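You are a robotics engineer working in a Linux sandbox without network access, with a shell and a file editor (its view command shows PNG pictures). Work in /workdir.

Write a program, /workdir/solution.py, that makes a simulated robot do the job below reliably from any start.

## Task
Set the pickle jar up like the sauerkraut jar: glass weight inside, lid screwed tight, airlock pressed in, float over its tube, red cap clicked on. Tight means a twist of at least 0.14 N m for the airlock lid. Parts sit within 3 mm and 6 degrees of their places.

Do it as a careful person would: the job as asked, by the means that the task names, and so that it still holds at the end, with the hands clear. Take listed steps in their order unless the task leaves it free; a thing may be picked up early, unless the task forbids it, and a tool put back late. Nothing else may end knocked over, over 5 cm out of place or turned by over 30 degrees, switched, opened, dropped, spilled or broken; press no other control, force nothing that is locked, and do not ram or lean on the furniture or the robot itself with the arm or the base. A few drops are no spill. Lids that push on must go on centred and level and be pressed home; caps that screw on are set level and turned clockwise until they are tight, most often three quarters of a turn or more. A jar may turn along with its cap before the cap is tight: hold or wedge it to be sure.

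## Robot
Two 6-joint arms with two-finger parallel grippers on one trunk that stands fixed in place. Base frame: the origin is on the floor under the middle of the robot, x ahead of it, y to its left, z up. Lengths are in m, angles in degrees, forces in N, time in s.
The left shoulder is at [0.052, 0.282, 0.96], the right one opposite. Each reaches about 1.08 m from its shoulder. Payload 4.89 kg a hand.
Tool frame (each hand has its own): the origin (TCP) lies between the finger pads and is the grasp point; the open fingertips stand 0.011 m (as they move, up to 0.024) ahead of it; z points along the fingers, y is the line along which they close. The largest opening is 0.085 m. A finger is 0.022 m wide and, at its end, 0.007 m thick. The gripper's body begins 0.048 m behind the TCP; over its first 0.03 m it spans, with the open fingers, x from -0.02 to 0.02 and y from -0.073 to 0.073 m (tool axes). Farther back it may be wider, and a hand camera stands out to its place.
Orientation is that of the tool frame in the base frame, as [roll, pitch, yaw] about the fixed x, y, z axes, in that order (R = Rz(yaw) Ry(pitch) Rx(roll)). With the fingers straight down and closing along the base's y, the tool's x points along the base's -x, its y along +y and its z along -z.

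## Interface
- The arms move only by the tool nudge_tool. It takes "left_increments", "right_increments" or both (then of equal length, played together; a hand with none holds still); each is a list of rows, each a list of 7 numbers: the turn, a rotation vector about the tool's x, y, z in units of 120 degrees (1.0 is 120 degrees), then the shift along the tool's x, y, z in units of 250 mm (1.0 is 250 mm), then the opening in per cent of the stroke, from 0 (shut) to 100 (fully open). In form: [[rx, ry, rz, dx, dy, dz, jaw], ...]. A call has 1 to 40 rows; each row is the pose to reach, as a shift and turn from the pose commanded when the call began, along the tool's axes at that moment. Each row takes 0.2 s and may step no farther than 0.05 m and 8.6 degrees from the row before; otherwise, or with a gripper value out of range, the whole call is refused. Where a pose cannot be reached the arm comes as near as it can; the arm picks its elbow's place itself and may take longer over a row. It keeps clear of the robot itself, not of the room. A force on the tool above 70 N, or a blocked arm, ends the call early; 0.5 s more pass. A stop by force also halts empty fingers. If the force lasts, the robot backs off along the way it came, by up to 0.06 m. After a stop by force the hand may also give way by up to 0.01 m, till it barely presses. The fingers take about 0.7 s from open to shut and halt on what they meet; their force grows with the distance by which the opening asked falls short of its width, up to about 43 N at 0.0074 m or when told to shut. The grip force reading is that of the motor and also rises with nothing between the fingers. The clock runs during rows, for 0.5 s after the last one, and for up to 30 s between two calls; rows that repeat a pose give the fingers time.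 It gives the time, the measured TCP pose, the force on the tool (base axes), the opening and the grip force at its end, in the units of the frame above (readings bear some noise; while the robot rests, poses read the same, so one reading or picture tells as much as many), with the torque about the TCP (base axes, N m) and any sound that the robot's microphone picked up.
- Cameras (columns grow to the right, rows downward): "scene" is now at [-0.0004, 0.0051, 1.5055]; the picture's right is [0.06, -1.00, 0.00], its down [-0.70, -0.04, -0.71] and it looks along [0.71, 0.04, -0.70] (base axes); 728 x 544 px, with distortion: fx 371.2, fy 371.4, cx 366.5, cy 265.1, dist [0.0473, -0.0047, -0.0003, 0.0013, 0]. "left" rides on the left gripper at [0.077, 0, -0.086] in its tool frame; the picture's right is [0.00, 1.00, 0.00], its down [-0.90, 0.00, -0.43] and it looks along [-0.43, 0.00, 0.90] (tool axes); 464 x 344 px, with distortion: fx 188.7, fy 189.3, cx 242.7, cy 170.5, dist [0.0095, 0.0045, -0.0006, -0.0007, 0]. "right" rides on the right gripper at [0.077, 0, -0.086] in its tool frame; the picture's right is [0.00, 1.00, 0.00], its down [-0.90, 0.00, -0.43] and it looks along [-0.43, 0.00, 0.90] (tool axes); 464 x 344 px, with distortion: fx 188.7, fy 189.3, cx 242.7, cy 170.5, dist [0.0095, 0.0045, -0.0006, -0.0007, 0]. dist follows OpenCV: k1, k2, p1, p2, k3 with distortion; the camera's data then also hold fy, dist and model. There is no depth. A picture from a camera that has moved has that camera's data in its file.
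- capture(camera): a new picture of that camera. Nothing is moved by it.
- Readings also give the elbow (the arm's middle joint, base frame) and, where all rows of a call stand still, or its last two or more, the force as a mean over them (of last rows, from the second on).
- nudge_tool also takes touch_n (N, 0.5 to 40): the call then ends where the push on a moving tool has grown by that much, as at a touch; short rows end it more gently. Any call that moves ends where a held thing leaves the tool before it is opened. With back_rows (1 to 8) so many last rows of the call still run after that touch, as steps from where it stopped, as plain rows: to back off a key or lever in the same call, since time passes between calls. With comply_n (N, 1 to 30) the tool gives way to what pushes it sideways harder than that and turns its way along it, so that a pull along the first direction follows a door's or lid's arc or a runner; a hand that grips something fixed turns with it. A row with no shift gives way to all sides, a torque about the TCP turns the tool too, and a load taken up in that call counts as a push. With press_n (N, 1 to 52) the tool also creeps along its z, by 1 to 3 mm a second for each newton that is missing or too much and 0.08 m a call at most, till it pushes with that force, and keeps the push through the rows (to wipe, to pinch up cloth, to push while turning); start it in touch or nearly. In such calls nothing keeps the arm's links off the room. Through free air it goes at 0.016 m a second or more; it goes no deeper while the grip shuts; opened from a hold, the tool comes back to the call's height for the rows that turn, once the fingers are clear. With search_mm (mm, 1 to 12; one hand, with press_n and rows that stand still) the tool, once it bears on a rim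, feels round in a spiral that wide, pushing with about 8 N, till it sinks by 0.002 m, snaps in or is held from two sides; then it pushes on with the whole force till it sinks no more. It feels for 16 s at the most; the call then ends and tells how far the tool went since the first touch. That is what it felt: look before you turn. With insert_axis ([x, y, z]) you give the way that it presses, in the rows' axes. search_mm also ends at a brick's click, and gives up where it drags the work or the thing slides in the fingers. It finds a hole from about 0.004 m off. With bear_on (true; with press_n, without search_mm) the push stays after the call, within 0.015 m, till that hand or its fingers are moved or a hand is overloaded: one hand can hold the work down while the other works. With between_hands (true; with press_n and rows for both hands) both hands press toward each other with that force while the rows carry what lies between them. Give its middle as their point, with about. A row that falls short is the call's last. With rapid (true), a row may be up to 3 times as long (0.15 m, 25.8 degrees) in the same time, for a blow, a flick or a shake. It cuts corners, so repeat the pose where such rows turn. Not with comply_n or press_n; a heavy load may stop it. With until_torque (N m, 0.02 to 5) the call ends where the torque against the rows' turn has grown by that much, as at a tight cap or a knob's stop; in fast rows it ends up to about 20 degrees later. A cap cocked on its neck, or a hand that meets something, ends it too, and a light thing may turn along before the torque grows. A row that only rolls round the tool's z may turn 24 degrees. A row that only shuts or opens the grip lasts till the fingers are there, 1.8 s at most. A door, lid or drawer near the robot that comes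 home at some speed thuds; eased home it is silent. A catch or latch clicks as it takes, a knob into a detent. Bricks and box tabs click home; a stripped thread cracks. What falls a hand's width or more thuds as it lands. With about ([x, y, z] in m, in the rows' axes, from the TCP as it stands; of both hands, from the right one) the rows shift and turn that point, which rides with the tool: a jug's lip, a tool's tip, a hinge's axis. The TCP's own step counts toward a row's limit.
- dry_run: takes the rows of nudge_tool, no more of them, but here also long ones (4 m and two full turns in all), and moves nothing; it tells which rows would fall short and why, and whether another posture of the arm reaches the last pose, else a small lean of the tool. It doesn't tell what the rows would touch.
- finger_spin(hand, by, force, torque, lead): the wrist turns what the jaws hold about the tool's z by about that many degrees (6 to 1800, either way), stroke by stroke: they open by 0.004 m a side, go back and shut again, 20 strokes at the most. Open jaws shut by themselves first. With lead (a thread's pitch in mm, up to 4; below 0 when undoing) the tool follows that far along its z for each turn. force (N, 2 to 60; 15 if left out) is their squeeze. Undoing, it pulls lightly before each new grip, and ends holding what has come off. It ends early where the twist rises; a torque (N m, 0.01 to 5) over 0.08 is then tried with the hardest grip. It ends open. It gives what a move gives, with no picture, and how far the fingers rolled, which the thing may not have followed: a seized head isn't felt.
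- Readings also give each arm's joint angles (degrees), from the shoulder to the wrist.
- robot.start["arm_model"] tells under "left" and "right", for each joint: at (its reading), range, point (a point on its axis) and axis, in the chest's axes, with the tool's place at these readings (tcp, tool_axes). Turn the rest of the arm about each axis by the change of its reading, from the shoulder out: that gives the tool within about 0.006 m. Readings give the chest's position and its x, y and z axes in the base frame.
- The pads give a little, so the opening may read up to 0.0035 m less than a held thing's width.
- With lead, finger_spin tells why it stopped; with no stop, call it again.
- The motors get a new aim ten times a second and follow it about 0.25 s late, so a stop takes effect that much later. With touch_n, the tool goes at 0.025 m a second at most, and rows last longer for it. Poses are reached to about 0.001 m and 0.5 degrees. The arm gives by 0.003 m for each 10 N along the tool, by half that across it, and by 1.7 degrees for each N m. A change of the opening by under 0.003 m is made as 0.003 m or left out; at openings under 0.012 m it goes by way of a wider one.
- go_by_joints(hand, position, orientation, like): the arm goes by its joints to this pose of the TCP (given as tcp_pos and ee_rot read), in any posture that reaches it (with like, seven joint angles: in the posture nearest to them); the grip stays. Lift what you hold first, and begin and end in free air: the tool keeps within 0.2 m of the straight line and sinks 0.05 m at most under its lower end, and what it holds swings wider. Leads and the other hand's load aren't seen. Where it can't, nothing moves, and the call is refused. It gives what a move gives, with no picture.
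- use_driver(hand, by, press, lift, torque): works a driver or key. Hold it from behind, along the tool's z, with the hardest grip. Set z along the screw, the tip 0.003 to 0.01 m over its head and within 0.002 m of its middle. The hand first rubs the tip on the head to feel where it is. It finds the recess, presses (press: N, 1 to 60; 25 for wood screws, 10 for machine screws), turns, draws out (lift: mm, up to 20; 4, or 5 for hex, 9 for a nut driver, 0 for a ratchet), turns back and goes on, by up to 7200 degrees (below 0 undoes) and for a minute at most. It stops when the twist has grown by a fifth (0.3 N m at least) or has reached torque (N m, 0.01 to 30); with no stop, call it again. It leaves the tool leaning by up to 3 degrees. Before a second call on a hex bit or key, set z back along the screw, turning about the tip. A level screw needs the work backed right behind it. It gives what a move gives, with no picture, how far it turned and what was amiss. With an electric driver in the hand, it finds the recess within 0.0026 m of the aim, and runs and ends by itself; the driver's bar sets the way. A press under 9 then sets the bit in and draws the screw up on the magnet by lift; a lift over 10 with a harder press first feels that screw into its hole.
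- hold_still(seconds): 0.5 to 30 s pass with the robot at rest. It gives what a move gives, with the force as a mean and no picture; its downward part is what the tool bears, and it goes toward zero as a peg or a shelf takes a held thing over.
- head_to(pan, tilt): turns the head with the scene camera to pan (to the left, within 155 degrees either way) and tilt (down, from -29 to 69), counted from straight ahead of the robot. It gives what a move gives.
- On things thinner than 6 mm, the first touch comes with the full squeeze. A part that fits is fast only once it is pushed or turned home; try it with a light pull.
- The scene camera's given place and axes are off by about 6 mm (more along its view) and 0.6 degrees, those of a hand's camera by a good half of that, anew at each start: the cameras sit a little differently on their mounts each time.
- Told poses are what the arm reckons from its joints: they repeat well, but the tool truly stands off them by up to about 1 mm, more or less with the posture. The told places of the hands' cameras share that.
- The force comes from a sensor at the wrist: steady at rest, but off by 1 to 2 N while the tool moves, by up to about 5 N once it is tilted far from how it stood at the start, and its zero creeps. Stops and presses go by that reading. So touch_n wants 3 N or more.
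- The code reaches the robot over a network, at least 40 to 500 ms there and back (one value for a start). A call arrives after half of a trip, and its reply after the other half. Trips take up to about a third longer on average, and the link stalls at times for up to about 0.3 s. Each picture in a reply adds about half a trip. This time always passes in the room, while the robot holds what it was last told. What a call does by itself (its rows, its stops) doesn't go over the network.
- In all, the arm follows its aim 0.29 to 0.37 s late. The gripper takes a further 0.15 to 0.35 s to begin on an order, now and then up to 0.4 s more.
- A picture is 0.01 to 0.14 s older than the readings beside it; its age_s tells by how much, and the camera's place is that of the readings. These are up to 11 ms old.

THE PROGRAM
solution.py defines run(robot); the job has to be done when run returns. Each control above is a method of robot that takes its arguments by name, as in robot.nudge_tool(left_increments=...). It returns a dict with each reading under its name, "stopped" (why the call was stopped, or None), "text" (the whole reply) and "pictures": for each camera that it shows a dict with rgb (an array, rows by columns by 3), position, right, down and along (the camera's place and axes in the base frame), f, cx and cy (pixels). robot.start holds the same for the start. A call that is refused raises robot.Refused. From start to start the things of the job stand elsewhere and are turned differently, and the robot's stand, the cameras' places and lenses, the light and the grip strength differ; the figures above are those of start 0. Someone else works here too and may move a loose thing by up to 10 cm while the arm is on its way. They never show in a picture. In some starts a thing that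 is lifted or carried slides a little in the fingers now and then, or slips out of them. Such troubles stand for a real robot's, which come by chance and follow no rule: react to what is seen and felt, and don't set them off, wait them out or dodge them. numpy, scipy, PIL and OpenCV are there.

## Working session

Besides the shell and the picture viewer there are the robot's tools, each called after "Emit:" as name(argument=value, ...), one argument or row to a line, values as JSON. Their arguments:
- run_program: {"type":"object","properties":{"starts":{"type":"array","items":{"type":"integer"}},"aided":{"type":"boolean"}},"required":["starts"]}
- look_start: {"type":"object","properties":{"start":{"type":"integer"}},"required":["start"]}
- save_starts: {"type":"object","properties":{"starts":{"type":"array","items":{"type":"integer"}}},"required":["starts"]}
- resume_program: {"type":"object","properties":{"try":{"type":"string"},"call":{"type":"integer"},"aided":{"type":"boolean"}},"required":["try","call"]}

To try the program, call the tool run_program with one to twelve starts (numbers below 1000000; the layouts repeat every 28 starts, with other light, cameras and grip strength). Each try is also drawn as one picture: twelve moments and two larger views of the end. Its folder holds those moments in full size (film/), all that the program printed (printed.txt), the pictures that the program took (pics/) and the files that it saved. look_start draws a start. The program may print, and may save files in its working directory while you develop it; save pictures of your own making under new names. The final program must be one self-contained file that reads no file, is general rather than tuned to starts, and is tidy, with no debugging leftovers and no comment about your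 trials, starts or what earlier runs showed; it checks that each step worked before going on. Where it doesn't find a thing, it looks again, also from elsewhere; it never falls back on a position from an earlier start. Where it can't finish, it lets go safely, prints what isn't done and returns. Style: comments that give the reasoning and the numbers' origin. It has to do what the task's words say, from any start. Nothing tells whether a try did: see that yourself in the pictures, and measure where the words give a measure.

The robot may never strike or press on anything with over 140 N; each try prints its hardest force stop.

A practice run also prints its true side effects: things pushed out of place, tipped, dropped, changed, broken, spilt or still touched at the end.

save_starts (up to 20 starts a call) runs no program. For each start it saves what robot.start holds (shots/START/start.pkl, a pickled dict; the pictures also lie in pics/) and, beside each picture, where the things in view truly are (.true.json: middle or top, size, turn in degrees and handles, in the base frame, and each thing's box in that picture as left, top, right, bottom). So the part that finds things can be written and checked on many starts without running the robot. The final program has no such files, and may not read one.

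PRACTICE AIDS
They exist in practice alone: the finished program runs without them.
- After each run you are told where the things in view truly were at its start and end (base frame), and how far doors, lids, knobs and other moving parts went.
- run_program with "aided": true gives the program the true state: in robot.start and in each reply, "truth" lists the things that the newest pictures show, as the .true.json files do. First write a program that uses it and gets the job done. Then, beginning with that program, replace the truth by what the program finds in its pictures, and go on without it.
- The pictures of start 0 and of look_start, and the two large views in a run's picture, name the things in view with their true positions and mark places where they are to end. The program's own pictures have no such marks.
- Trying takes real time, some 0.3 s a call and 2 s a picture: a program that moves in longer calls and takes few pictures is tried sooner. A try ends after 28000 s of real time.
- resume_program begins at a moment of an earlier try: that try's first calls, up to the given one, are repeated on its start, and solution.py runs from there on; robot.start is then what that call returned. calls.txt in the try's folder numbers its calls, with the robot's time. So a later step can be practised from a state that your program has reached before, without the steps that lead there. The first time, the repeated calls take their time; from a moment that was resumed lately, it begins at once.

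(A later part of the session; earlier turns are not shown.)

View /workdir/v/m0.png

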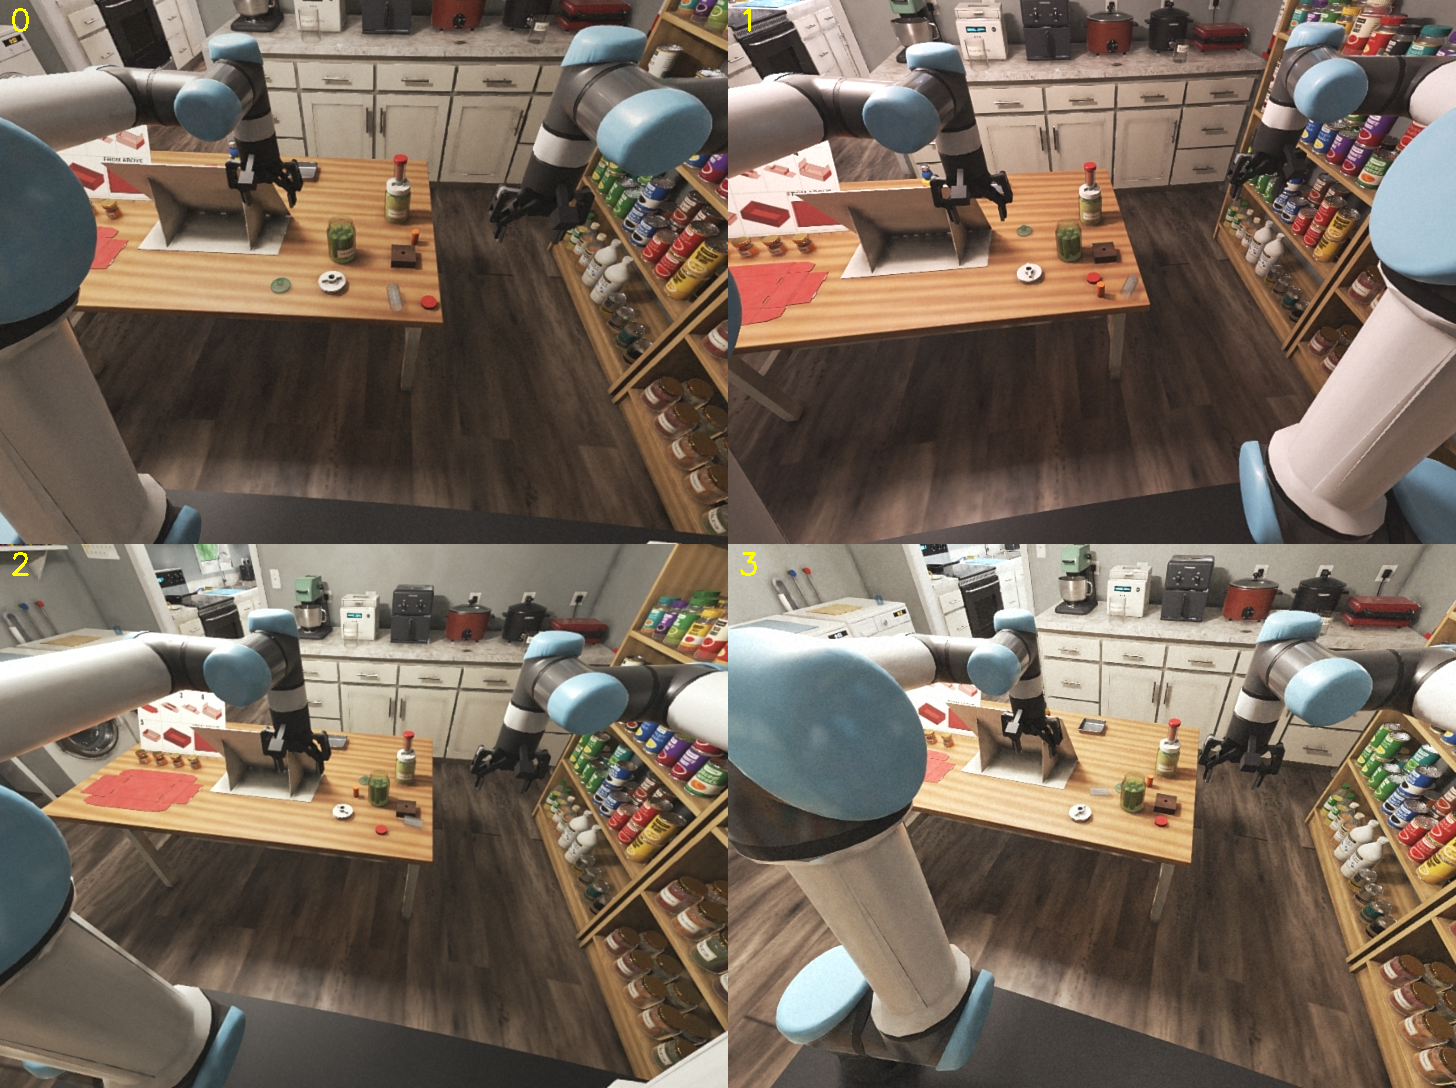

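View /workdir/v/m8.png

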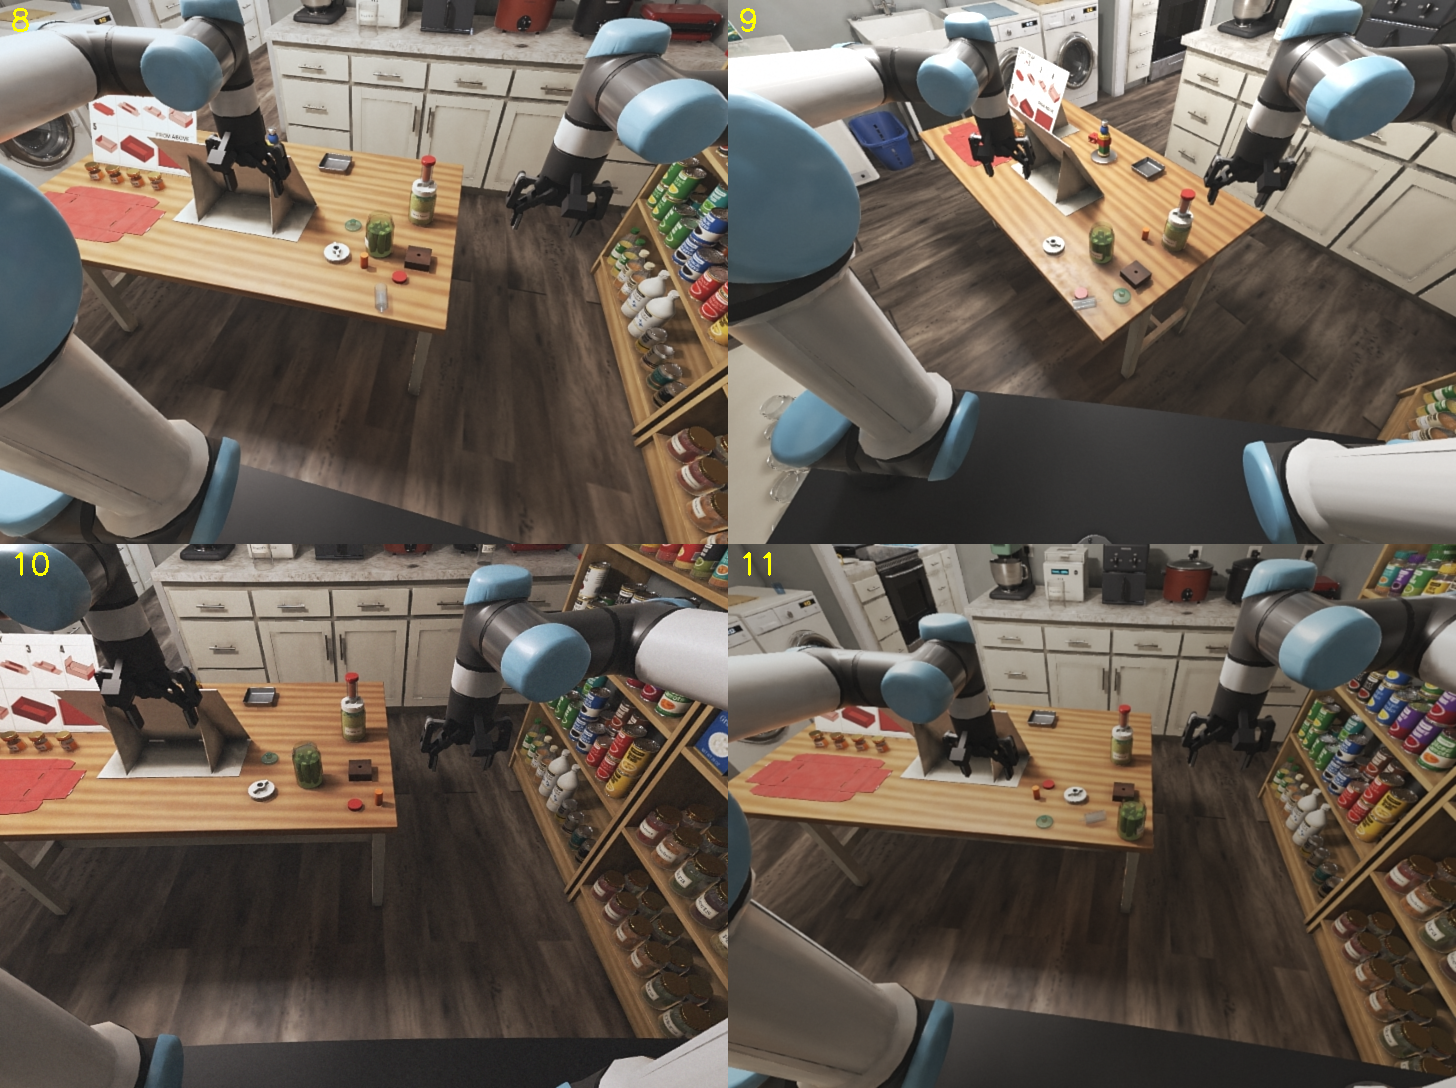

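```bash
cd /workdir; mkdir -p dev; cat > dev/base.py <<'E'
import math, pickle
import numpy as np, cv2
from scipy.spatial.transform import Rotation as Rot

def rpy(v): return Rot.from_euler('xyz', v, degrees=True).as_matrix()
def Rz(d): return Rot.from_euler('z', d, degrees=True).as_matrix()
def Ry(d): return Rot.from_euler('y', d, degrees=True).as_matrix()
def Rx(d): return Rot.from_euler('x', d, degrees=True).as_matrix()
DOWN = np.diag([-1., 1., -1.])
def down(yaw=0): return Rz(yaw) @ DOWN

class Arm:
    def __init__(s, robot, name):
        s.r = robot; s.n = name; s.last = robot.start
        s.p = np.array(robot.start[name+'_tcp_pos']); s.R = rpy(robot.start[name+'_ee_rot']); s.jaw = min(100,robot.start[name+'_finger_gap']/0.085*100)
    def meas(s, rep=None):
        rep = rep or s.last
        return np.array(rep[s.n+'_tcp_pos']), rpy(rep[s.n+'_ee_rot'])
    def rows(s, p, R, jaw, step=0.04, ang=7.5):
        dp = s.R.T @ (np.array(p) - s.p); rv = Rot.from_matrix(s.R.T @ R).as_rotvec(degrees=True)
        n = max(1, int(math.ceil(max(np.linalg.norm(dp)/step, np.linalg.norm(rv)/ang))))
        return [[*(rv*k/n/120), *(dp*k/n/0.25), jaw] for k in range(1, n+1)]
    def go(s, p=None, R=None, jaw=None, step=0.04, ang=7.5, hold=0, **kw):
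        p = s.p if p is None else np.array(p, float); R = s.R if R is None else R
        if jaw is not None: s.jaw = jaw
        rows = s.rows(p, R, s.jaw, step, ang)
        if len(rows)+hold > 40:
            mid = (s.p+p)/2; Rm = s.R @ Rot.from_rotvec(Rot.from_matrix(s.R.T@R).as_rotvec()/2).as_matrix()
            s.go(mid, Rm, None, step, ang, **kw); return s.go(p, R, None, step, ang, hold, **kw)
        rows += [rows[-1]]*hold
        rep = s.r.nudge_tool(**{s.n+'_increments': [[float(x) for x in r] for r in rows]}, **kw)
        s.last = rep
        s.p, s.R = p, R
        if rep['stopped']: s.p, s.R = s.meas(); print('STOPPED', rep['stopped'])
        return rep
E
cat > dev/e1.py <<'E'
def run(robot):
    T = {t['name']: t for t in robot.start['truth']}
    print(robot.start['truth'])
    L = Arm(robot,'left'); R = Arm(robot,'right')
    log=[]
    def snap(a, tag):
        rep = robot.capture(camera=a.n)
        log.append((tag, rep['pictures'][a.n], rep.get('truth'), a.meas()))
        return rep
    def look(a, target, dist, yaw, elev, tag):
        # the camera looks at the target from dist, elev degrees over the horizon
        Rt = Rz(yaw) @ Ry(-(64.5-elev)) @ DOWN
        along = Rt @ np.array([-0.43,0,0.9029])
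        p = np.array(target) - along*dist - Rt @ np.array([0.077,0,-0.086])
        hi = max(a.p[2], p[2], 0.98)
        a.go([a.p[0],a.p[1],hi]); a.go([p[0],p[1],hi],Rt); rep=a.go(p,Rt)
        print(tag,p,rep['text'], list(rep['pictures']))
        r=snap(a,tag)
        return r
    L.go([0.45,0.45,1.1])
    for n in ['airlock','airlock cap','airlock float']:
        r=look(R,T[n]['centre'],0.175 if n!='airlock float' else 0.185,0,64.5,n)
    print(r['text'], r.keys())
    look(R,T['airlock lid']['centre'],0.17,0,64.5,'lid')
    look(R,np.array(T['pickle jar']['centre'])+[0,0,0.06],0.16,0,64.5,'jar')
    look(R,np.array(T['pickle jar']['centre'])+[0,0,0.06],0.16,0,85,'jar top')
    look(R,np.array(T['pickle jar']['centre'])+[0,0,0.03],0.17,0,25,'jar side')
    look(R,T['glass weight']['centre'],0.16,20,64.5,'weight')
    look(R,[0.99,-0.05,0.90],0.2,0,25,'kraut')
    pickle.dump(log,open('e1.pkl','wb'))
E
cat dev/base.py dev/e1.py > solution.py
```

```text
(no output)
```

Emit:
run_program(
  starts=[0],
  aided=true,
)

```text
start 0: the program ran to its end; ended at 52 s after 37 calls; force stops 0; side effects: none; picture: runs/003_start0/film.png
truly, at the start (base frame, m): pickle jar middle [0.798, 0.128, 0.803], turned -58.0 degrees; glass weight middle [0.663, 0.282, 0.754], turned 21.0 degrees; airlock float middle [0.866, -0.086, 0.763], turned 7.0 degrees; airlock lid middle [0.678, 0.143, 0.757], turned 109.0 degrees; airlock middle [0.64, -0.026, 0.757], turned 10.0 degrees; airlock cap middle [0.627, -0.116, 0.746], turned -49.0 degrees; chew tower leaflet middle [0.881, 0.53, 0.873], turned 90.0 degrees; drying block middle [0.79, -0.05, 0.754], turned -90.0 degrees
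truly, at the end (base frame, m): pickle jar middle [0.798, 0.128, 0.803], turned -58.0 degrees; glass weight middle [0.663, 0.282, 0.754], turned 21.0 degrees; airlock float middle [0.866, -0.086, 0.763], turned 7.0 degrees; airlock lid middle [0.678, 0.143, 0.757], turned 109.0 degrees; airlock middle [0.64, -0.026, 0.757], turned 10.0 degrees; airlock cap middle [0.627, -0.116, 0.746], turned -49.0 degrees; sauerkraut jar middle [0.99, -0.03, 0.849], turned -90.0 degrees; drying block middle [0.79, -0.05, 0.754], turned -90.0 degrees
8755996] t: 40.1
left_tcp_pos: [0.4498, 0.4497, 1.0996]
left_ee_rot: [-179.9, 0.0, -180.0]
left_wrist_force: [0.1, -0.2, 0.3]
left_wrist_torque: [0.03, 0.0, -0.01]
left_finger_gap: 0.085
left_grasp_force: 0.2
left_joint angles: [-24.5, -17.0, 0.0, 110.6, 93.6, 89.9, -24.5]
left_elbow: [-0.0501, 0.3619, 1.3661]
right_tcp_pos: [0.7175, 0.1343, 0.8692]
right_ee_rot: [179.5, 59.8, 179.3]
right_wrist_force: [0.3, -0.7, -2.0]
right_wrist_torque: [-0.04, -0.21, 0.05]
right_finger_gap: 0.085
right_grasp_force: 0.1
right_joint angles: [40.2, 57.8, 0.0, 76.6, 187.1, 123.9, 23.4]
right_elbow: [0.3302, -0.182, 1.186]
right joints allow a turn about the tool's z of: [150.0, -190.0]
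chest position: [-0.0002, -0.0, 0.96]
chest axes: [[1.0, 0.0, 0.0], [0.0, 1.0, 0.0], [0.0, 0.0, 1.0]]
head pan, tilt: [3.4, 44.6] []
weight [0.67070548 0.28480457 0.812464  ] t: 45.9
left_tcp_pos: [0.4498, 0.4497, 1.0996]
left_ee_rot: [-179.9, 0.0, -180.0]
left_wrist_force: [0.3, 0.0, 0.1]
left_wrist_torque: [0.01, 0.04, 0.01]
left_finger_gap: 0.085
left_grasp_force: 0.2
left_joint angles: [-24.5, -17.0, 0.0, 110.6, 93.6, 89.9, -24.5]
left_elbow: [-0.0501, 0.3619, 1.3661]
right_tcp_pos: [0.6616, 0.2911, 0.7692]
right_ee_rot: [-173.0, 19.1, -158.9]
right_wrist_force: [0.3, -0.3, -0.6]
right_wrist_torque: [-0.01, 0.02, 0.01]
right_finger_gap: 0.085
right_grasp_force: 0.0
right_joint angles: [45.2, 70.9, 0.0, 38.3, 123.9, 104.1, 23.4]
right_elbow: [0.338, -0.13, 1.0989]
right joints allow a turn about the tool's z of: [150.0, -190.0]
chest position: [-0.0002, -0.0, 0.96]
chest axes: [[1.0, 0.0, 0.0], [0.0, 1.0, 0.0], [0.0, 0.0, 1.0]]
head pan, tilt: [3.4, 44.6] []
kraut [ 0.9228951  -0.05        0.96725555] t: 52.1
left_tcp_pos: [0.4498, 0.4497, 1.0995]
left_ee_rot: [-179.9, 0.0, -180.0]
left_wrist_force: [0.2, 0.2, 0.0]
left_wrist_torque: [-0.03, 0.02, 0.0]
left_finger_gap: 0.085
left_grasp_force: 0.1
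left_joint angles: [-24.5, -17.0, 0.0, 110.6, 93.6, 89.9, -24.5]
left_elbow: [-0.0501, 0.3619, 1.3661]
right_tcp_pos: [0.8441, -0.0449, 1.0006]
right_ee_rot: [179.3, 59.9, 179.4]
right_wrist_force: [0.9, -0.6, -1.6]
right_wrist_torque: [-0.05, -0.09, 0.03]
right_finger_gap: 0.085
right_grasp_force: 0.1
right_joint angles: [21.8, 44.7, 0.0, 80.3, 183.1, 108.6, 11.6]
right_elbow: [0.3351, -0.302, 1.262]
right joints allow a turn about the tool's z of: [160.0, -180.0]
chest position: [-0.0002, -0.0, 0.96]
chest axes: [[1.0, 0.0, 0.0], [0.0, 1.0, 0.0], [0.0, 0.0, 1.0]]
head pan, tilt: [3.4, 44.6] []
```

```bash
cd /workdir; ls -R runs/003_start0 | head -50; cat runs/003_start0/calls.txt | cut -c1-250; grep -v -E "left_|chest|head" runs/003_start0/printed.txt | cut -c1-400 | head -90
```

```text
runs/003_start0:
calls.txt
e1.pkl
film
film.png
pics
printed.txt
solution.py

runs/003_start0/film:
00_0s.png
01_6s.png
02_11s.png
03_18s.png
04_24s.png
05_29s.png
06_29s.png
07_34s.png
08_40s.png
09_46s.png
10_51s.png
11_52s.png

runs/003_start0/pics:
000_left.json
000_left.png
000_right.json
000_right.png
000_scene.json
000_scene.png
006_right.json
006_right.png
011_right.json
011_right.png
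016_right.json
016_right.png
021_right.json
021_right.png
026_right.json
026_right.png
031_right.json
031_right.png
036_right.json
036_right.png
041_right.json
041_right.png
046_right.json
046_right.png
1 2.4 s nudge_tool
2 3.5 s nudge_tool
3 5.8 s nudge_tool
4 8.1 s nudge_tool
5 8.2 s capture
6 10.0 s nudge_tool
7 11.5 s nudge_tool
8 13.4 s nudge_tool
9 13.6 s capture
10 15.5 s nudge_tool
11 17.9 s nudge_tool
12 19.6 s nudge_tool
13 19.7 s capture
14 21.5 s nudge_tool
15 24.0 s nudge_tool
16 25.6 s nudge_tool
17 25.8 s capture
18 27.6 s nudge_tool
19 29.1 s nudge_tool
20 30.4 s nudge_tool
21 30.5 s capture
22 31.9 s nudge_tool
23 33.0 s nudge_tool
24 34.3 s nudge_tool
25 34.5 s capture
26 35.9 s nudge_tool
27 38.7 s nudge_tool
28 40.1 s nudge_tool
29 40.3 s capture
30 41.9 s nudge_tool
31 44.0 s nudge_tool
32 45.9 s nudge_tool
33 46.0 s capture
34 48.0 s nudge_tool
35 51.1 s nudge_tool
36 52.1 s nudge_tool
37 52.3 s capture
[{'name': 'pickle jar', 'centre': [0.798, 0.128, 0.803], 'size': [0.082, 0.082, 0.126], 'yaw': -58.0, 'tilt': 0, 'foot_top_z': [0.74, 0.866]}, {'name': 'glass weight', 'centre': [0.663, 0.282, 0.754], 'size': [0.054, 0.054, 0.028], 'yaw': 21.0, 'tilt': 0, 'foot_top_z': [0.74, 0.768]}, {'name': 'airlock float', 'centre': [0.866, -0.086, 0.763], 'size': [0.023, 0.023, 0.047], 'yaw': 7.0, 'tilt': 0, 
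airlock [ 0.64175   -0.026      0.8290075] t: 8.1
right_tcp_pos: [0.6414, -0.0263, 0.8295]
right_ee_rot: [-180.0, -0.1, -180.0]
right_wrist_force: [-0.4, -0.1, -0.5]
right_wrist_torque: [0.03, -0.06, 0.02]
right_finger_gap: 0.085
right_grasp_force: 0.0
right_joint angles: [23.1, 38.6, 0.0, 85.6, 124.2, 90.0, 23.1]
right_elbow: [0.301, -0.3099, 1.2921]
right joints allow a turn about the tool's z of: [150.0, -190.0]
airlock cap [ 0.62875   -0.116      0.8180075] t: 13.4
right_tcp_pos: [0.6292, -0.1155, 0.8182]
right_ee_rot: [-180.0, 0.0, -180.0]
right_wrist_force: [0.4, -0.1, 0.1]
right_wrist_torque: [0.03, 0.04, 0.01]
right_finger_gap: 0.085
right_grasp_force: 0.0
right_joint angles: [16.2, 33.3, 0.0, 97.2, 130.5, 90.0, 16.2]
right_elbow: [0.282, -0.3481, 1.3149]
right joints allow a turn about the tool's z of: [150.0, -190.0]
airlock float [ 0.86345   -0.086      0.8440365] t: 19.6
right_tcp_pos: [0.8634, -0.0863, 0.8438]
right_ee_rot: [-180.0, -0.1, -180.0]
right_wrist_force: [0.1, -0.6, 0.6]
right_wrist_torque: [0.07, 0.01, 0.01]
right_finger_gap: 0.085
right_grasp_force: 0.1
right_joint angles: [13.7, 61.9, 0.0, 39.0, 100.8, 90.0, 13.7]
right_elbow: [0.4228, -0.3239, 1.1601]
right joints allow a turn about the tool's z of: [160.0, -180.0]
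taken dict_keys(['stopped', 'text', 'taken', 'truth', 'pictures'])
lid [0.6819   0.143    0.824493] t: 25.6
right_tcp_pos: [0.6824, 0.1432, 0.825]
right_ee_rot: [-180.0, -0.1, -180.0]
right_wrist_force: [-0.1, -0.4, 0.0]
right_wrist_torque: [0.05, -0.05, -0.01]
right_finger_gap: 0.085
right_grasp_force: 0.1
right_joint angles: [32.9, 57.1, 0.0, 51.3, 108.4, 90.0, 33.0]
right_elbow: [0.3559, -0.22, 1.1911]
right joints allow a turn about the tool's z of: [140.0, -200.0]
jar [0.8062   0.128    0.921464] t: 30.4
right_tcp_pos: [0.7503, 0.1342, 0.9215]
right_ee_rot: [-180.0, -0.1, -180.0]
right_wrist_force: [-0.4, -0.2, 0.3]
right_wrist_torque: [0.03, -0.09, 0.02]
right_finger_gap: 0.085
right_grasp_force: 0.0
right_joint angles: [30.0, 64.6, 0.0, 22.3, 86.8, 90.0, 30.1]
right_elbow: [0.3891, -0.222, 1.1421]
right joints allow a turn about the tool's z of: [140.0, -200.0]
jar top [0.82615524 0.128      0.9148899 ] t: 34.3
right_tcp_pos: [0.7718, 0.1337, 0.9186]
right_ee_rot: [179.9, 0.1, -180.0]
right_wrist_force: [-0.4, -0.4, 0.2]
right_wrist_torque: [0.04, -0.09, 0.03]
right_finger_gap: 0.085
right_grasp_force: 0.0
right_joint angles: [29.3, 73.2, 0.0, 5.4, 78.7, 90.0, 29.4]
right_elbow: [0.4112, -0.2149, 1.0829]
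right joints allow a turn about the tool's z of: [140.0, -200.0]
jar side [0.75807851 0.128      0.88755996] t: 40.1
right_tcp_pos: [0.7175, 0.1343, 0.8692]
right_ee_rot: [179.5, 59.8, 179.3]
right_wrist_force: [0.3, -0.7, -2.0]
right_wrist_torque: [-0.04, -0.21, 0.05]
right_finger_gap: 0.085
right_grasp_force: 0.1
right_joint angles: [40.2, 57.8, 0.0, 76.6, 187.1, 123.9, 23.4]
right_elbow: [0.3302, -0.182, 1.186]
right joints allow a turn about the tool's z of: [150.0, -190.0]
weight [0.67070548 0.28480457 0.812464  ] t: 45.9
right_tcp_pos: [0.6616, 0.2911, 0.7692]
right_ee_rot: [-173.0, 19.1, -158.9]
right_wrist_force: [0.3, -0.3, -0.6]
right_wrist_torque: [-0.01, 0.02, 0.01]
right_finger_gap: 0.085
right_grasp_force: 0.0
right_joint angles: [45.2, 70.9, 0.0, 38.3, 123.9, 104.1, 23.4]
right_elbow: [0.338, -0.13, 1.0989]
right joints allow a turn about the tool's z of: [150.0, -190.0]
kraut [ 0.9228951  -0.05        0.96725555] t: 52.1
right_tcp_pos: [0.8441, -0.0449, 1.0006]
right_ee_rot: [179.3, 59.9, 179.4]
right_wrist_force: [0.9, -0.6, -1.6]
right_wrist_torque: [-0.05, -0.09, 0.03]
right_finger_gap: 0.085
right_grasp_force: 0.1
right_joint angles: [21.8, 44.7, 0.0, 80.3, 183.1, 108.6, 11.6]
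```

View /workdir/runs/003_start0/film.png

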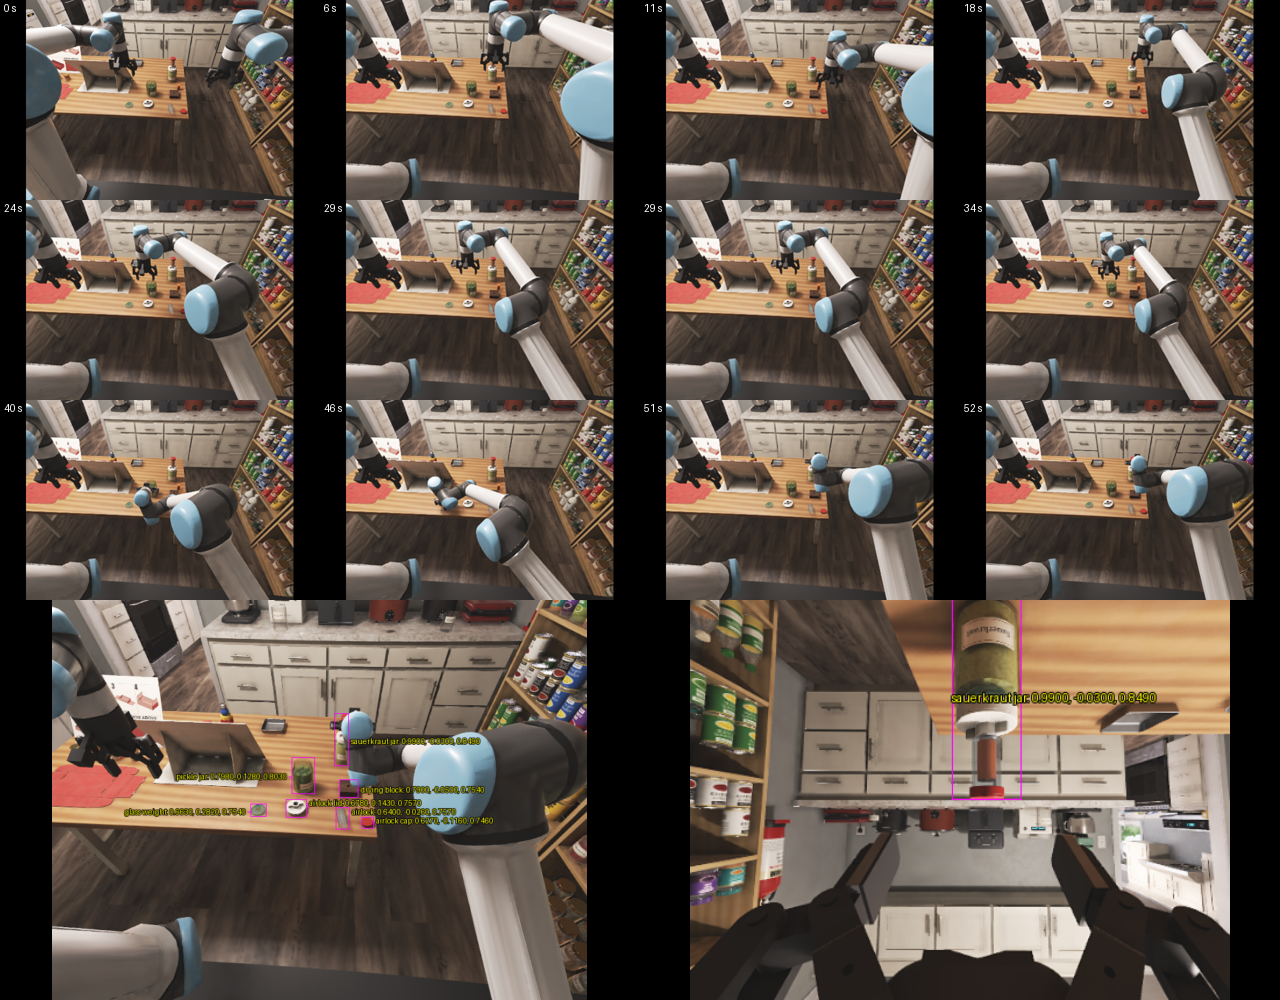

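```bash
cd /workdir; cat > mont.py <<'E'
import sys,cv2,numpy as np
# usage: mont.py out cols scale crop(x0,y0,x1,y1 or -) files...
out,cols,sc,crop=sys.argv[1],int(sys.argv[2]),float(sys.argv[3]),sys.argv[4]
ims=[]
for f in sys.argv[5:]:
    im=cv2.imread(f)
    if crop!='-':
        x0,y0,x1,y1=map(int,crop.split(',')); im=im[y0:y1,x0:x1]
    im=cv2.resize(im,None,fx=sc,fy=sc,interpolation=cv2.INTER_CUBIC)
    cv2.putText(im,f.split('/')[-1][:-4],(4,14),0,0.45,(0,255,255),1)
    ims.append(im)
h=max(i.shape[0] for i in ims); w=max(i.shape[1] for i in ims)
ims=[cv2.copyMakeBorder(i,0,h-i.shape[0],0,w-i.shape[1],0) for i in ims]
while len(ims)%cols: ims.append(np.zeros_like(ims[0]))
cv2.imwrite(out,np.vstack([np.hstack(ims[k:k+cols]) for k in range(0,len(ims),cols)]))
E
P=runs/003_start0/pics; python3 mont.py v/a.png 3 3 162,70,322,230 $P/0{06,11,16,21,26,31,36,41,46}_right.png
```

```text
(no output)
```

View /workdir/v/a.png

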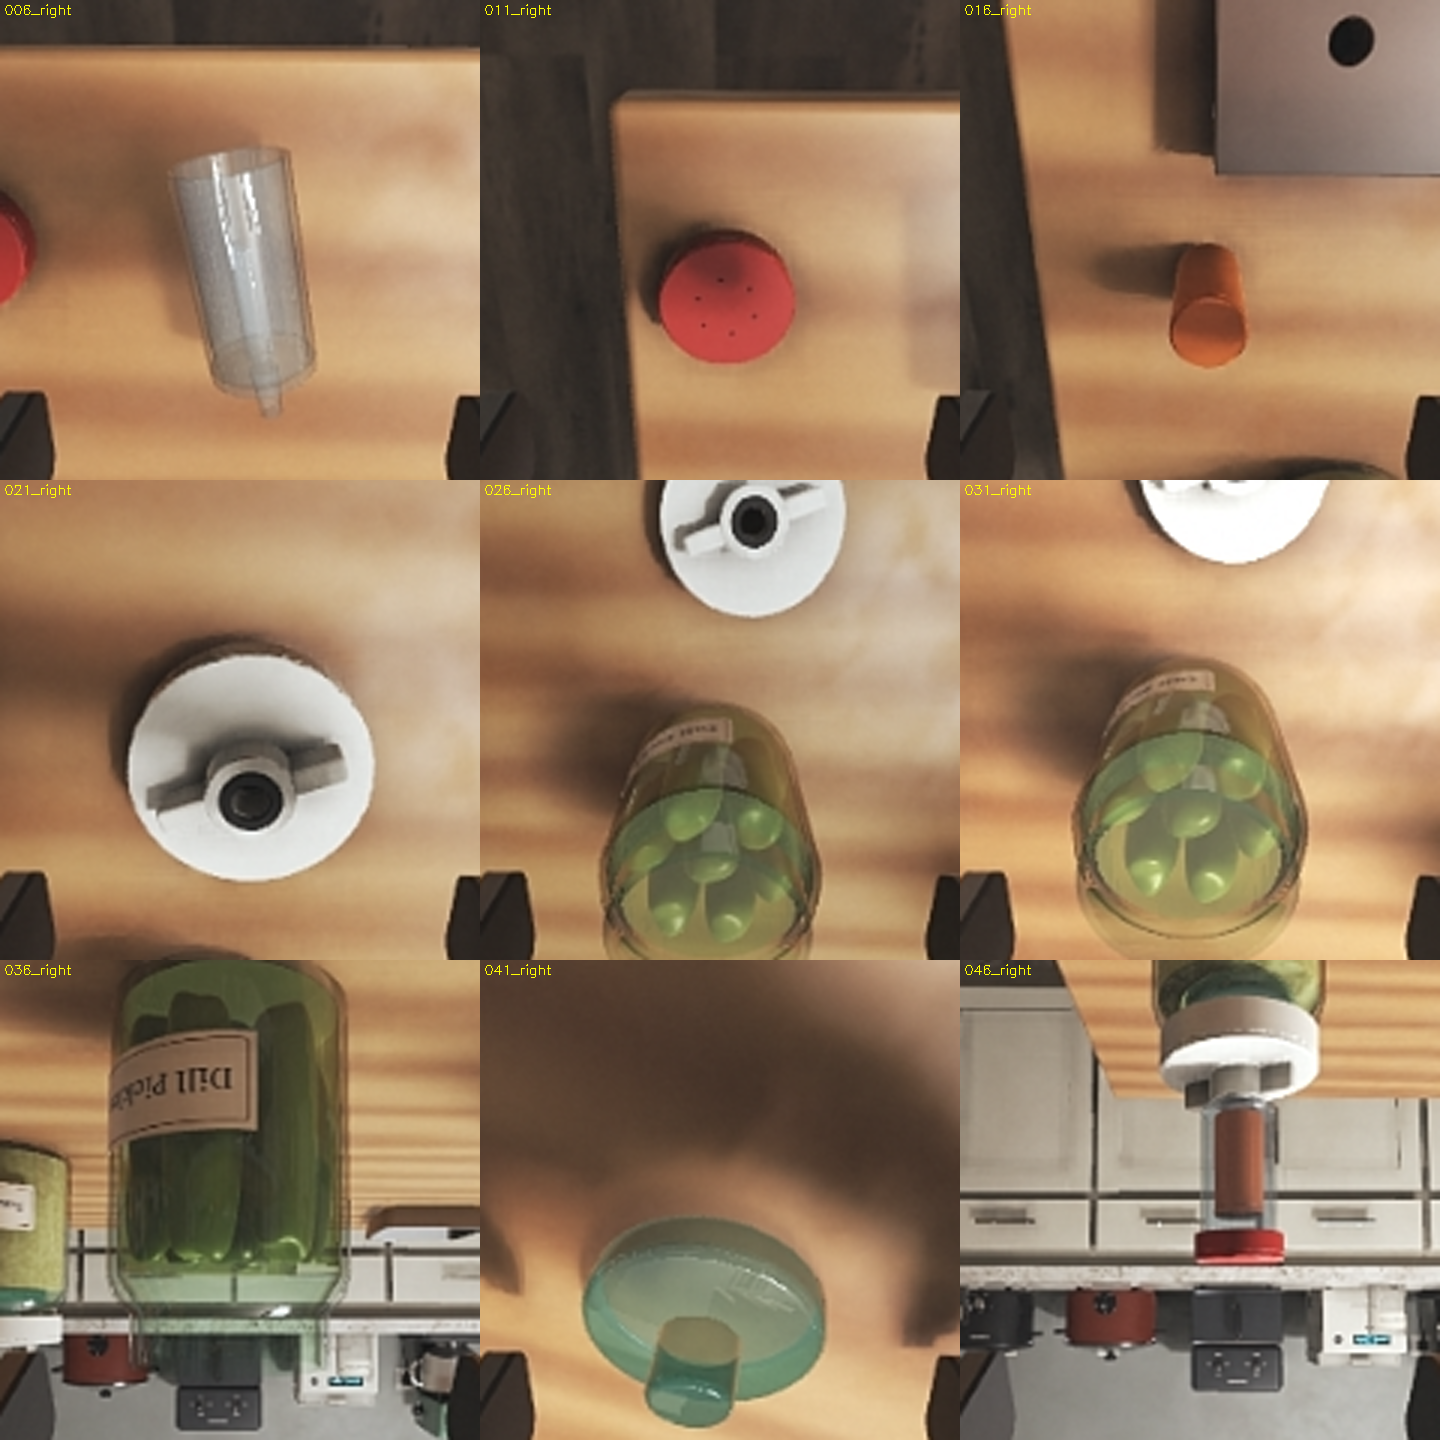

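```bash
cd /workdir; cat > kin0.py <<'E'
import pickle,numpy as np
from scipy.spatial.transform import Rotation as Rot
def fk(m,q):
    R=np.eye(3);p=np.zeros(3);pts=[];axs=[]
    for i in range(7):
        a=np.array(m['axis'][i]);c=np.array(m['point'][i])
        pts.append(R@c+p);axs.append(R@a)
        if not a.any(): continue
        r=Rot.from_rotvec(a/np.linalg.norm(a)*np.radians(q[i]-m['at'][i])).as_matrix()
        p=p+R@(c-r@c);R=R@r
    return R@np.array(m['tcp'])+p,R@np.array(m['tool_axes']).T,np.array(pts),np.array(axs)
np.set_printoptions(precision=4,suppress=True,linewidth=200)
for i in (0,1,5):
  s=pickle.load(open(f'shots/{i}/start.pkl','rb'))
  for h in ('left','right'):
    p,R,pts,axs=fk(s['arm_model'][h],[0,0,0,90,90,90,0])
    print(h,p,R.round(3).tolist());print(pts.tolist() if 0 else pts.ravel()); print(axs.round(3).ravel())
for i in range(28):
  s=pickle.load(open(f'shots/{i}/start.pkl','rb'))
  print(i,[(c,p['rgb'].shape[:2],p['f'],p['cx'],p['cy']) for c,p in s['pictures'].items()], s['pictures']['scene']['position'])
E
python3 kin0.py; python3 -c "import cv2,scipy,numpy;print(cv2.__version__,scipy.__version__,numpy.__version__)"; python3 -c "import torch" ; python3 -c "import matplotlib"; which gcc g++ cc
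```

```text
left [0.552 0.286 0.183] [[-1.0, -0.0, 0.0], [-0.0, 1.0, 0.0], [-0.0, 0.0, -1.0]]
[0.06  0.42  0.    0.06  0.282 0.    0.06  0.282 0.    0.06  0.413 0.425 0.452 0.413 0.425 0.452 0.286 0.425 0.552 0.286 0.325]
[ 0.  0. -1.  0.  1.  0.  0.  0.  0.  0.  1. -0. -0. -1.  0.  1. -0.  0. -0. -0.  1.]
right [ 0.552  -0.2861  0.183 ] [[-1.0, -0.0, 0.0], [-0.0, 1.0, 0.0], [-0.0, 0.0, -1.0]]
[ 0.06   -0.42    0.      0.06   -0.282   0.      0.06   -0.282   0.      0.06   -0.413   0.425   0.452  -0.413   0.425   0.452  -0.2861  0.425   0.552  -0.286   0.3251]
[ 0.  0.  1.  0.  1.  0.  0.  0.  0.  0.  1. -0. -0. -1. -0. -1.  0. -0.  0.  0. -1.]
left [0.552  0.2859 0.183 ] [[-1.0, -0.0, 0.0], [-0.0, 1.0, -0.0], [-0.0, -0.0, -1.0]]
[0.06   0.42   0.     0.06   0.282  0.     0.06   0.282  0.     0.0599 0.413  0.425  0.452  0.413  0.425  0.452  0.286  0.425  0.552  0.2859 0.325 ]
[ 0.  0. -1. -0.  1.  0.  0.  0.  0. -0.  1.  0.  0. -1. -0.  1.  0.  0. -0.  0.  1.]
right [ 0.552  -0.2859  0.1829] [[-1.0, -0.0, 0.0], [-0.0, 1.0, 0.0], [-0.0, 0.0, -1.0]]
[ 0.06   -0.42    0.      0.06   -0.282   0.      0.06   -0.282  -0.      0.06   -0.413   0.425   0.452  -0.413   0.425   0.452  -0.2859  0.425   0.552  -0.286   0.325 ]
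[ 0.  0.  1. -0.  1.  0.  0.  0.  0. -0.  1.  0.  0. -1. -0. -1. -0. -0.  0.  0. -1.]
left [0.552 0.286 0.183] [[-1.0, 0.0, 0.0], [0.0, 1.0, -0.0], [-0.0, -0.0, -1.0]]
[ 0.06    0.42    0.      0.06    0.282   0.      0.06    0.282  -0.      0.0599  0.413   0.425   0.452   0.4129  0.4251  0.452   0.2859  0.4251  0.552   0.286   0.325 ]
[ 0.  0. -1.  0.  1.  0.  0.  0.  0.  0.  1. -0. -0. -1.  0.  1. -0.  0. -0.  0.  1.]
right [ 0.552 -0.286  0.183] [[-1.0, 0.0, 0.0], [0.0, 1.0, 0.0], [-0.0, 0.0, -1.0]]
[ 0.06   -0.42    0.      0.06   -0.282   0.      0.06   -0.282   0.      0.0601 -0.413   0.425   0.4521 -0.4131  0.4251  0.452  -0.2861  0.4251  0.552  -0.286   0.325 ]
[ 0.  0.  1.  0.  1.  0.  0.  0.  0.  0.  1. -0. -0. -1. -0. -1.  0. -0.  0.  0. -1.]
0 [('scene', (544, 728), 371.2, 366.5, 265.1), ('right', (344, 464), 188.7, 242.7, 170.5), ('left', (344, 464), 188.7, 242.7, 170.5)] [-0.0004  0.0051  1.5055]
1 [('scene', (544, 728), 349.1, 366.5, 265.1), ('right', (344, 464), 188.7, 242.7, 170.5), ('left', (344, 464), 188.7, 242.7, 170.5)] [ 0.0003 -0.0118  1.5077]
2 [('scene', (544, 728), 299.2, 366.5, 265.1), ('right', (344, 464), 188.7, 242.7, 170.5), ('left', (344, 464), 188.7, 242.7, 170.5)] [0.0011 0.0137 1.5099]
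3 [('scene', (544, 728), 317.2, 366.5, 265.1), ('right', (344, 464), 188.7, 242.7, 170.5), ('left', (344, 464), 188.7, 242.7, 170.5)] [-0.0027  0.0229  1.5065]
4 [('scene', (544, 728), 378.2, 366.5, 265.1), ('right', (344, 464), 188.7, 242.7, 170.5), ('left', (344, 464), 188.7, 242.7, 170.5)] [ 0.0015 -0.0127  1.5104]
5 [('scene', (544, 728), 377.2, 366.5, 265.1), ('right', (344, 464), 188.7, 242.7, 170.5), ('left', (344, 464), 188.7, 242.7, 170.5)] [0.0006 0.0082 1.5076]
6 [('scene', (544, 728), 277.2, 366.5, 265.1), ('right', (344, 464), 188.7, 242.7, 170.5), ('left', (344, 464), 188.7, 242.7, 170.5)] [0.0055 0.0097 1.5182]
7 [('scene', (544, 728), 342.1, 366.5, 265.1), ('right', (344, 464), 188.7, 242.7, 170.5), ('left', (344, 464), 188.7, 242.7, 170.5)] [0.0045 0.0007 1.5148]
8 [('scene', (544, 728), 374.6, 366.5, 265.1), ('right', (344, 464), 188.7, 242.7, 170.5), ('left', (344, 464), 188.7, 242.7, 170.5)] [-0.0037  0.0189  1.5031]
9 [('scene', (544, 728), 293.3, 366.5, 265.1), ('right', (344, 464), 188.7, 242.7, 170.5), ('left', (344, 464), 188.7, 242.7, 170.5)] [-0.0079  0.0075  1.4945]
10 [('scene', (544, 728), 378.7, 366.5, 265.1), ('right', (344, 464), 188.7, 242.7, 170.5), ('left', (344, 464), 188.7, 242.7, 170.5)] [-0.0018 -0.0007  1.5029]
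11 [('scene', (544, 728), 328.3, 366.5, 265.1), ('right', (344, 464), 188.7, 242.7, 170.5), ('left', (344, 464), 188.7, 242.7, 170.5)] [-0.0012  0.0089  1.5046]
12 [('scene', (544, 728), 270.0, 366.5, 265.1), ('right', (344, 464), 188.7, 242.7, 170.5), ('left', (344, 464), 188.7, 242.7, 170.5)] [0.0009 0.0022 1.5074]
13 [('scene', (544, 728), 278.0, 366.5, 265.1), ('right', (344, 464), 188.7, 242.7, 170.5), ('left', (344, 464), 188.7, 242.7, 170.5)] [-0.0089  0.034   1.503 ]
14 [('scene', (544, 728), 279.3, 366.5, 265.1), ('right', (344, 464), 188.7, 242.7, 170.5), ('left', (344, 464), 188.7, 242.7, 170.5)] [0.0009 0.0039 1.5076]
15 [('scene', (544, 728), 307.6, 366.5, 265.1), ('right', (344, 464), 188.7, 242.7, 170.5), ('left', (344, 464), 188.7, 242.7, 170.5)] [0.0032 0.0153 1.5148]
16 [('scene', (544, 728), 339.7, 366.5, 265.1), ('right', (344, 464), 188.7, 242.7, 170.5), ('left', (344, 464), 188.7, 242.7, 170.5)] [0.0005 0.0104 1.5078]
17 [('scene', (544, 728), 272.8, 366.5, 265.1), ('right', (344, 464), 188.7, 242.7, 170.5), ('left', (344, 464), 188.7, 242.7, 170.5)] [-0.0065  0.0428  1.5143]
18 [('scene', (544, 728), 363.0, 366.5, 265.1), ('right', (344, 464), 188.7, 242.7, 170.5), ('left', (344, 464), 188.7, 242.7, 170.5)] [-0.0001  0.0231  1.5114]
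19 [('scene', (544, 728), 355.0, 366.5, 265.1), ('right', (344, 464), 188.7, 242.7, 170.5), ('left', (344, 464), 188.7, 242.7, 170.5)] [-0.0029  0.019   1.5045]
20 [('scene', (544, 728), 364.5, 366.5, 265.1), ('right', (344, 464), 188.7, 242.7, 170.5), ('left', (344, 464), 188.7, 242.7, 170.5)] [-0.006  -0.0136  1.4982]
21 [('scene', (544, 728), 303.3, 366.5, 265.1), ('right', (344, 464), 188.7, 242.7, 170.5), ('left', (344, 464), 188.7, 242.7, 170.5)] [-0.0018  0.0263  1.5099]
22 [('scene', (544, 728), 283.3, 366.5, 265.1), ('right', (344, 464), 188.7, 242.7, 170.5), ('left', (344, 464), 188.7, 242.7, 170.5)] [0.0006 0.0058 1.5072]
23 [('scene', (544, 728), 320.3, 366.5, 265.1), ('right', (344, 464), 188.7, 242.7, 170.5), ('left', (344, 464), 188.7, 242.7, 170.5)] [0.0007 0.0146 1.5094]
24 [('scene', (544, 728), 269.0, 366.5, 265.1), ('right', (344, 464), 188.7, 242.7, 170.5), ('left', (344, 464), 188.7, 242.7, 170.5)] [-0.0005  0.0019  1.505 ]
25 [('scene', (544, 728), 279.9, 366.5, 265.1), ('right', (344, 464), 188.7, 242.7, 170.5), ('left', (344, 464), 188.7, 242.7, 170.5)] [0.0005 0.0119 1.5083]
26 [('scene', (544, 728), 306.2, 366.5, 265.1), ('right', (344, 464), 188.7, 242.7, 170.5), ('left', (344, 464), 188.7, 242.7, 170.5)] [-0.005   0.0223  1.5025]
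27 [('scene', (544, 728), 316.3, 366.5, 265.1), ('right', (344, 464), 188.7, 242.7, 170.5), ('left', (344, 464), 188.7, 242.7, 170.5)] [ 0.0015 -0.0005  1.5084]
4.12.0 1.16.1 2.3.5Traceback (most recent call last):
  File "<string>", line 1, in <module>
    import torch
ModuleNotFoundError: No module named 'torch'
Traceback (most recent call last):
  File "<string>", line 1, in <module>
    import matplotlib
ModuleNotFoundError: No module named 'matplotlib'
which: no gcc in (/usr/local/sbin:/usr/local/bin:/usr/sbin:/usr/bin:/sbin:/bin)
which: no g++ in (/usr/local/sbin:/usr/local/bin:/usr/sbin:/usr/bin:/sbin:/bin)
which: no cc in (/usr/local/sbin:/usr/local/bin:/usr/sbin:/usr/bin:/sbin:/bin)
```

```bash
cd /workdir; cat > dev/tools.py <<'E'
import pickle,json,numpy as np,cv2
np.set_printoptions(precision=4,suppress=True,linewidth=200)
def start(i): return pickle.load(open(f'/workdir/shots/{i}/start.pkl','rb'))
def truth(i):
    th={}
    for c in ('scene','left','right'):
        for t in json.load(open(f'/workdir/shots/{i}/pics/000_{c}.true.json'))['things']: th[t['name']]=t
    return th
def proj(pic,P):
    q=(np.asarray(P)-pic['position'])@np.array([pic['right'],pic['down'],pic['along']]).T
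    z=np.maximum(q[...,2],1e-3);x=q[...,0]/z;y=q[...,1]/z
    k1,k2,p1,p2,k3=pic['dist'];r=np.minimum(x*x+y*y,4);g=1+r*(k1+r*(k2+r*k3))
    return np.stack([pic['f']*(x*g+2*p1*x*y+p2*(r+2*x*x))+pic['cx'],pic['fy']*(y*g+p1*(r+2*y*y)+2*p2*x*y)+pic['cy']],-1)
def ortho(pic,z,x0,x1,y0,y1,res):
    X,Y=np.meshgrid(np.arange(x1,x0,-res),np.arange(y1,y0,-res),indexing='ij')
    uv=proj(pic,np.stack([X,Y,0*X+z],-1)).astype(np.float32)
    return cv2.remap(pic['rgb'],uv[...,0],uv[...,1],cv2.INTER_LINEAR)
def grid(ims,cols):
    h=max(i.shape[0] for i in ims); w=max(i.shape[1] for i in ims)
    ims=[cv2.copyMakeBorder(i,0,h-i.shape[0],0,w-i.shape[1],0) for i in ims]
    while len(ims)%cols: ims.append(np.zeros_like(ims[0]))
    return np.vstack([np.hstack(ims[k:k+cols]) for k in range(0,len(ims),cols)])
def save(name,im): cv2.imwrite('/workdir/v/'+name+'.png',np.ascontiguousarray(im[:,:,::-1]))
E
python3 -c "
import sys;sys.path.insert(0,'dev')
from tools import *
ims=[]
for i in range(28):
    im=ortho(start(i)['pictures']['scene'],0.74,0.35,1.25,-0.35,0.75,0.0038)
    cv2.putText(im,str(i),(4,20),0,0.7,(0,255,255),2); ims.append(im)
save('a',grid(ims,5))
"
```

```text
(no output)
```

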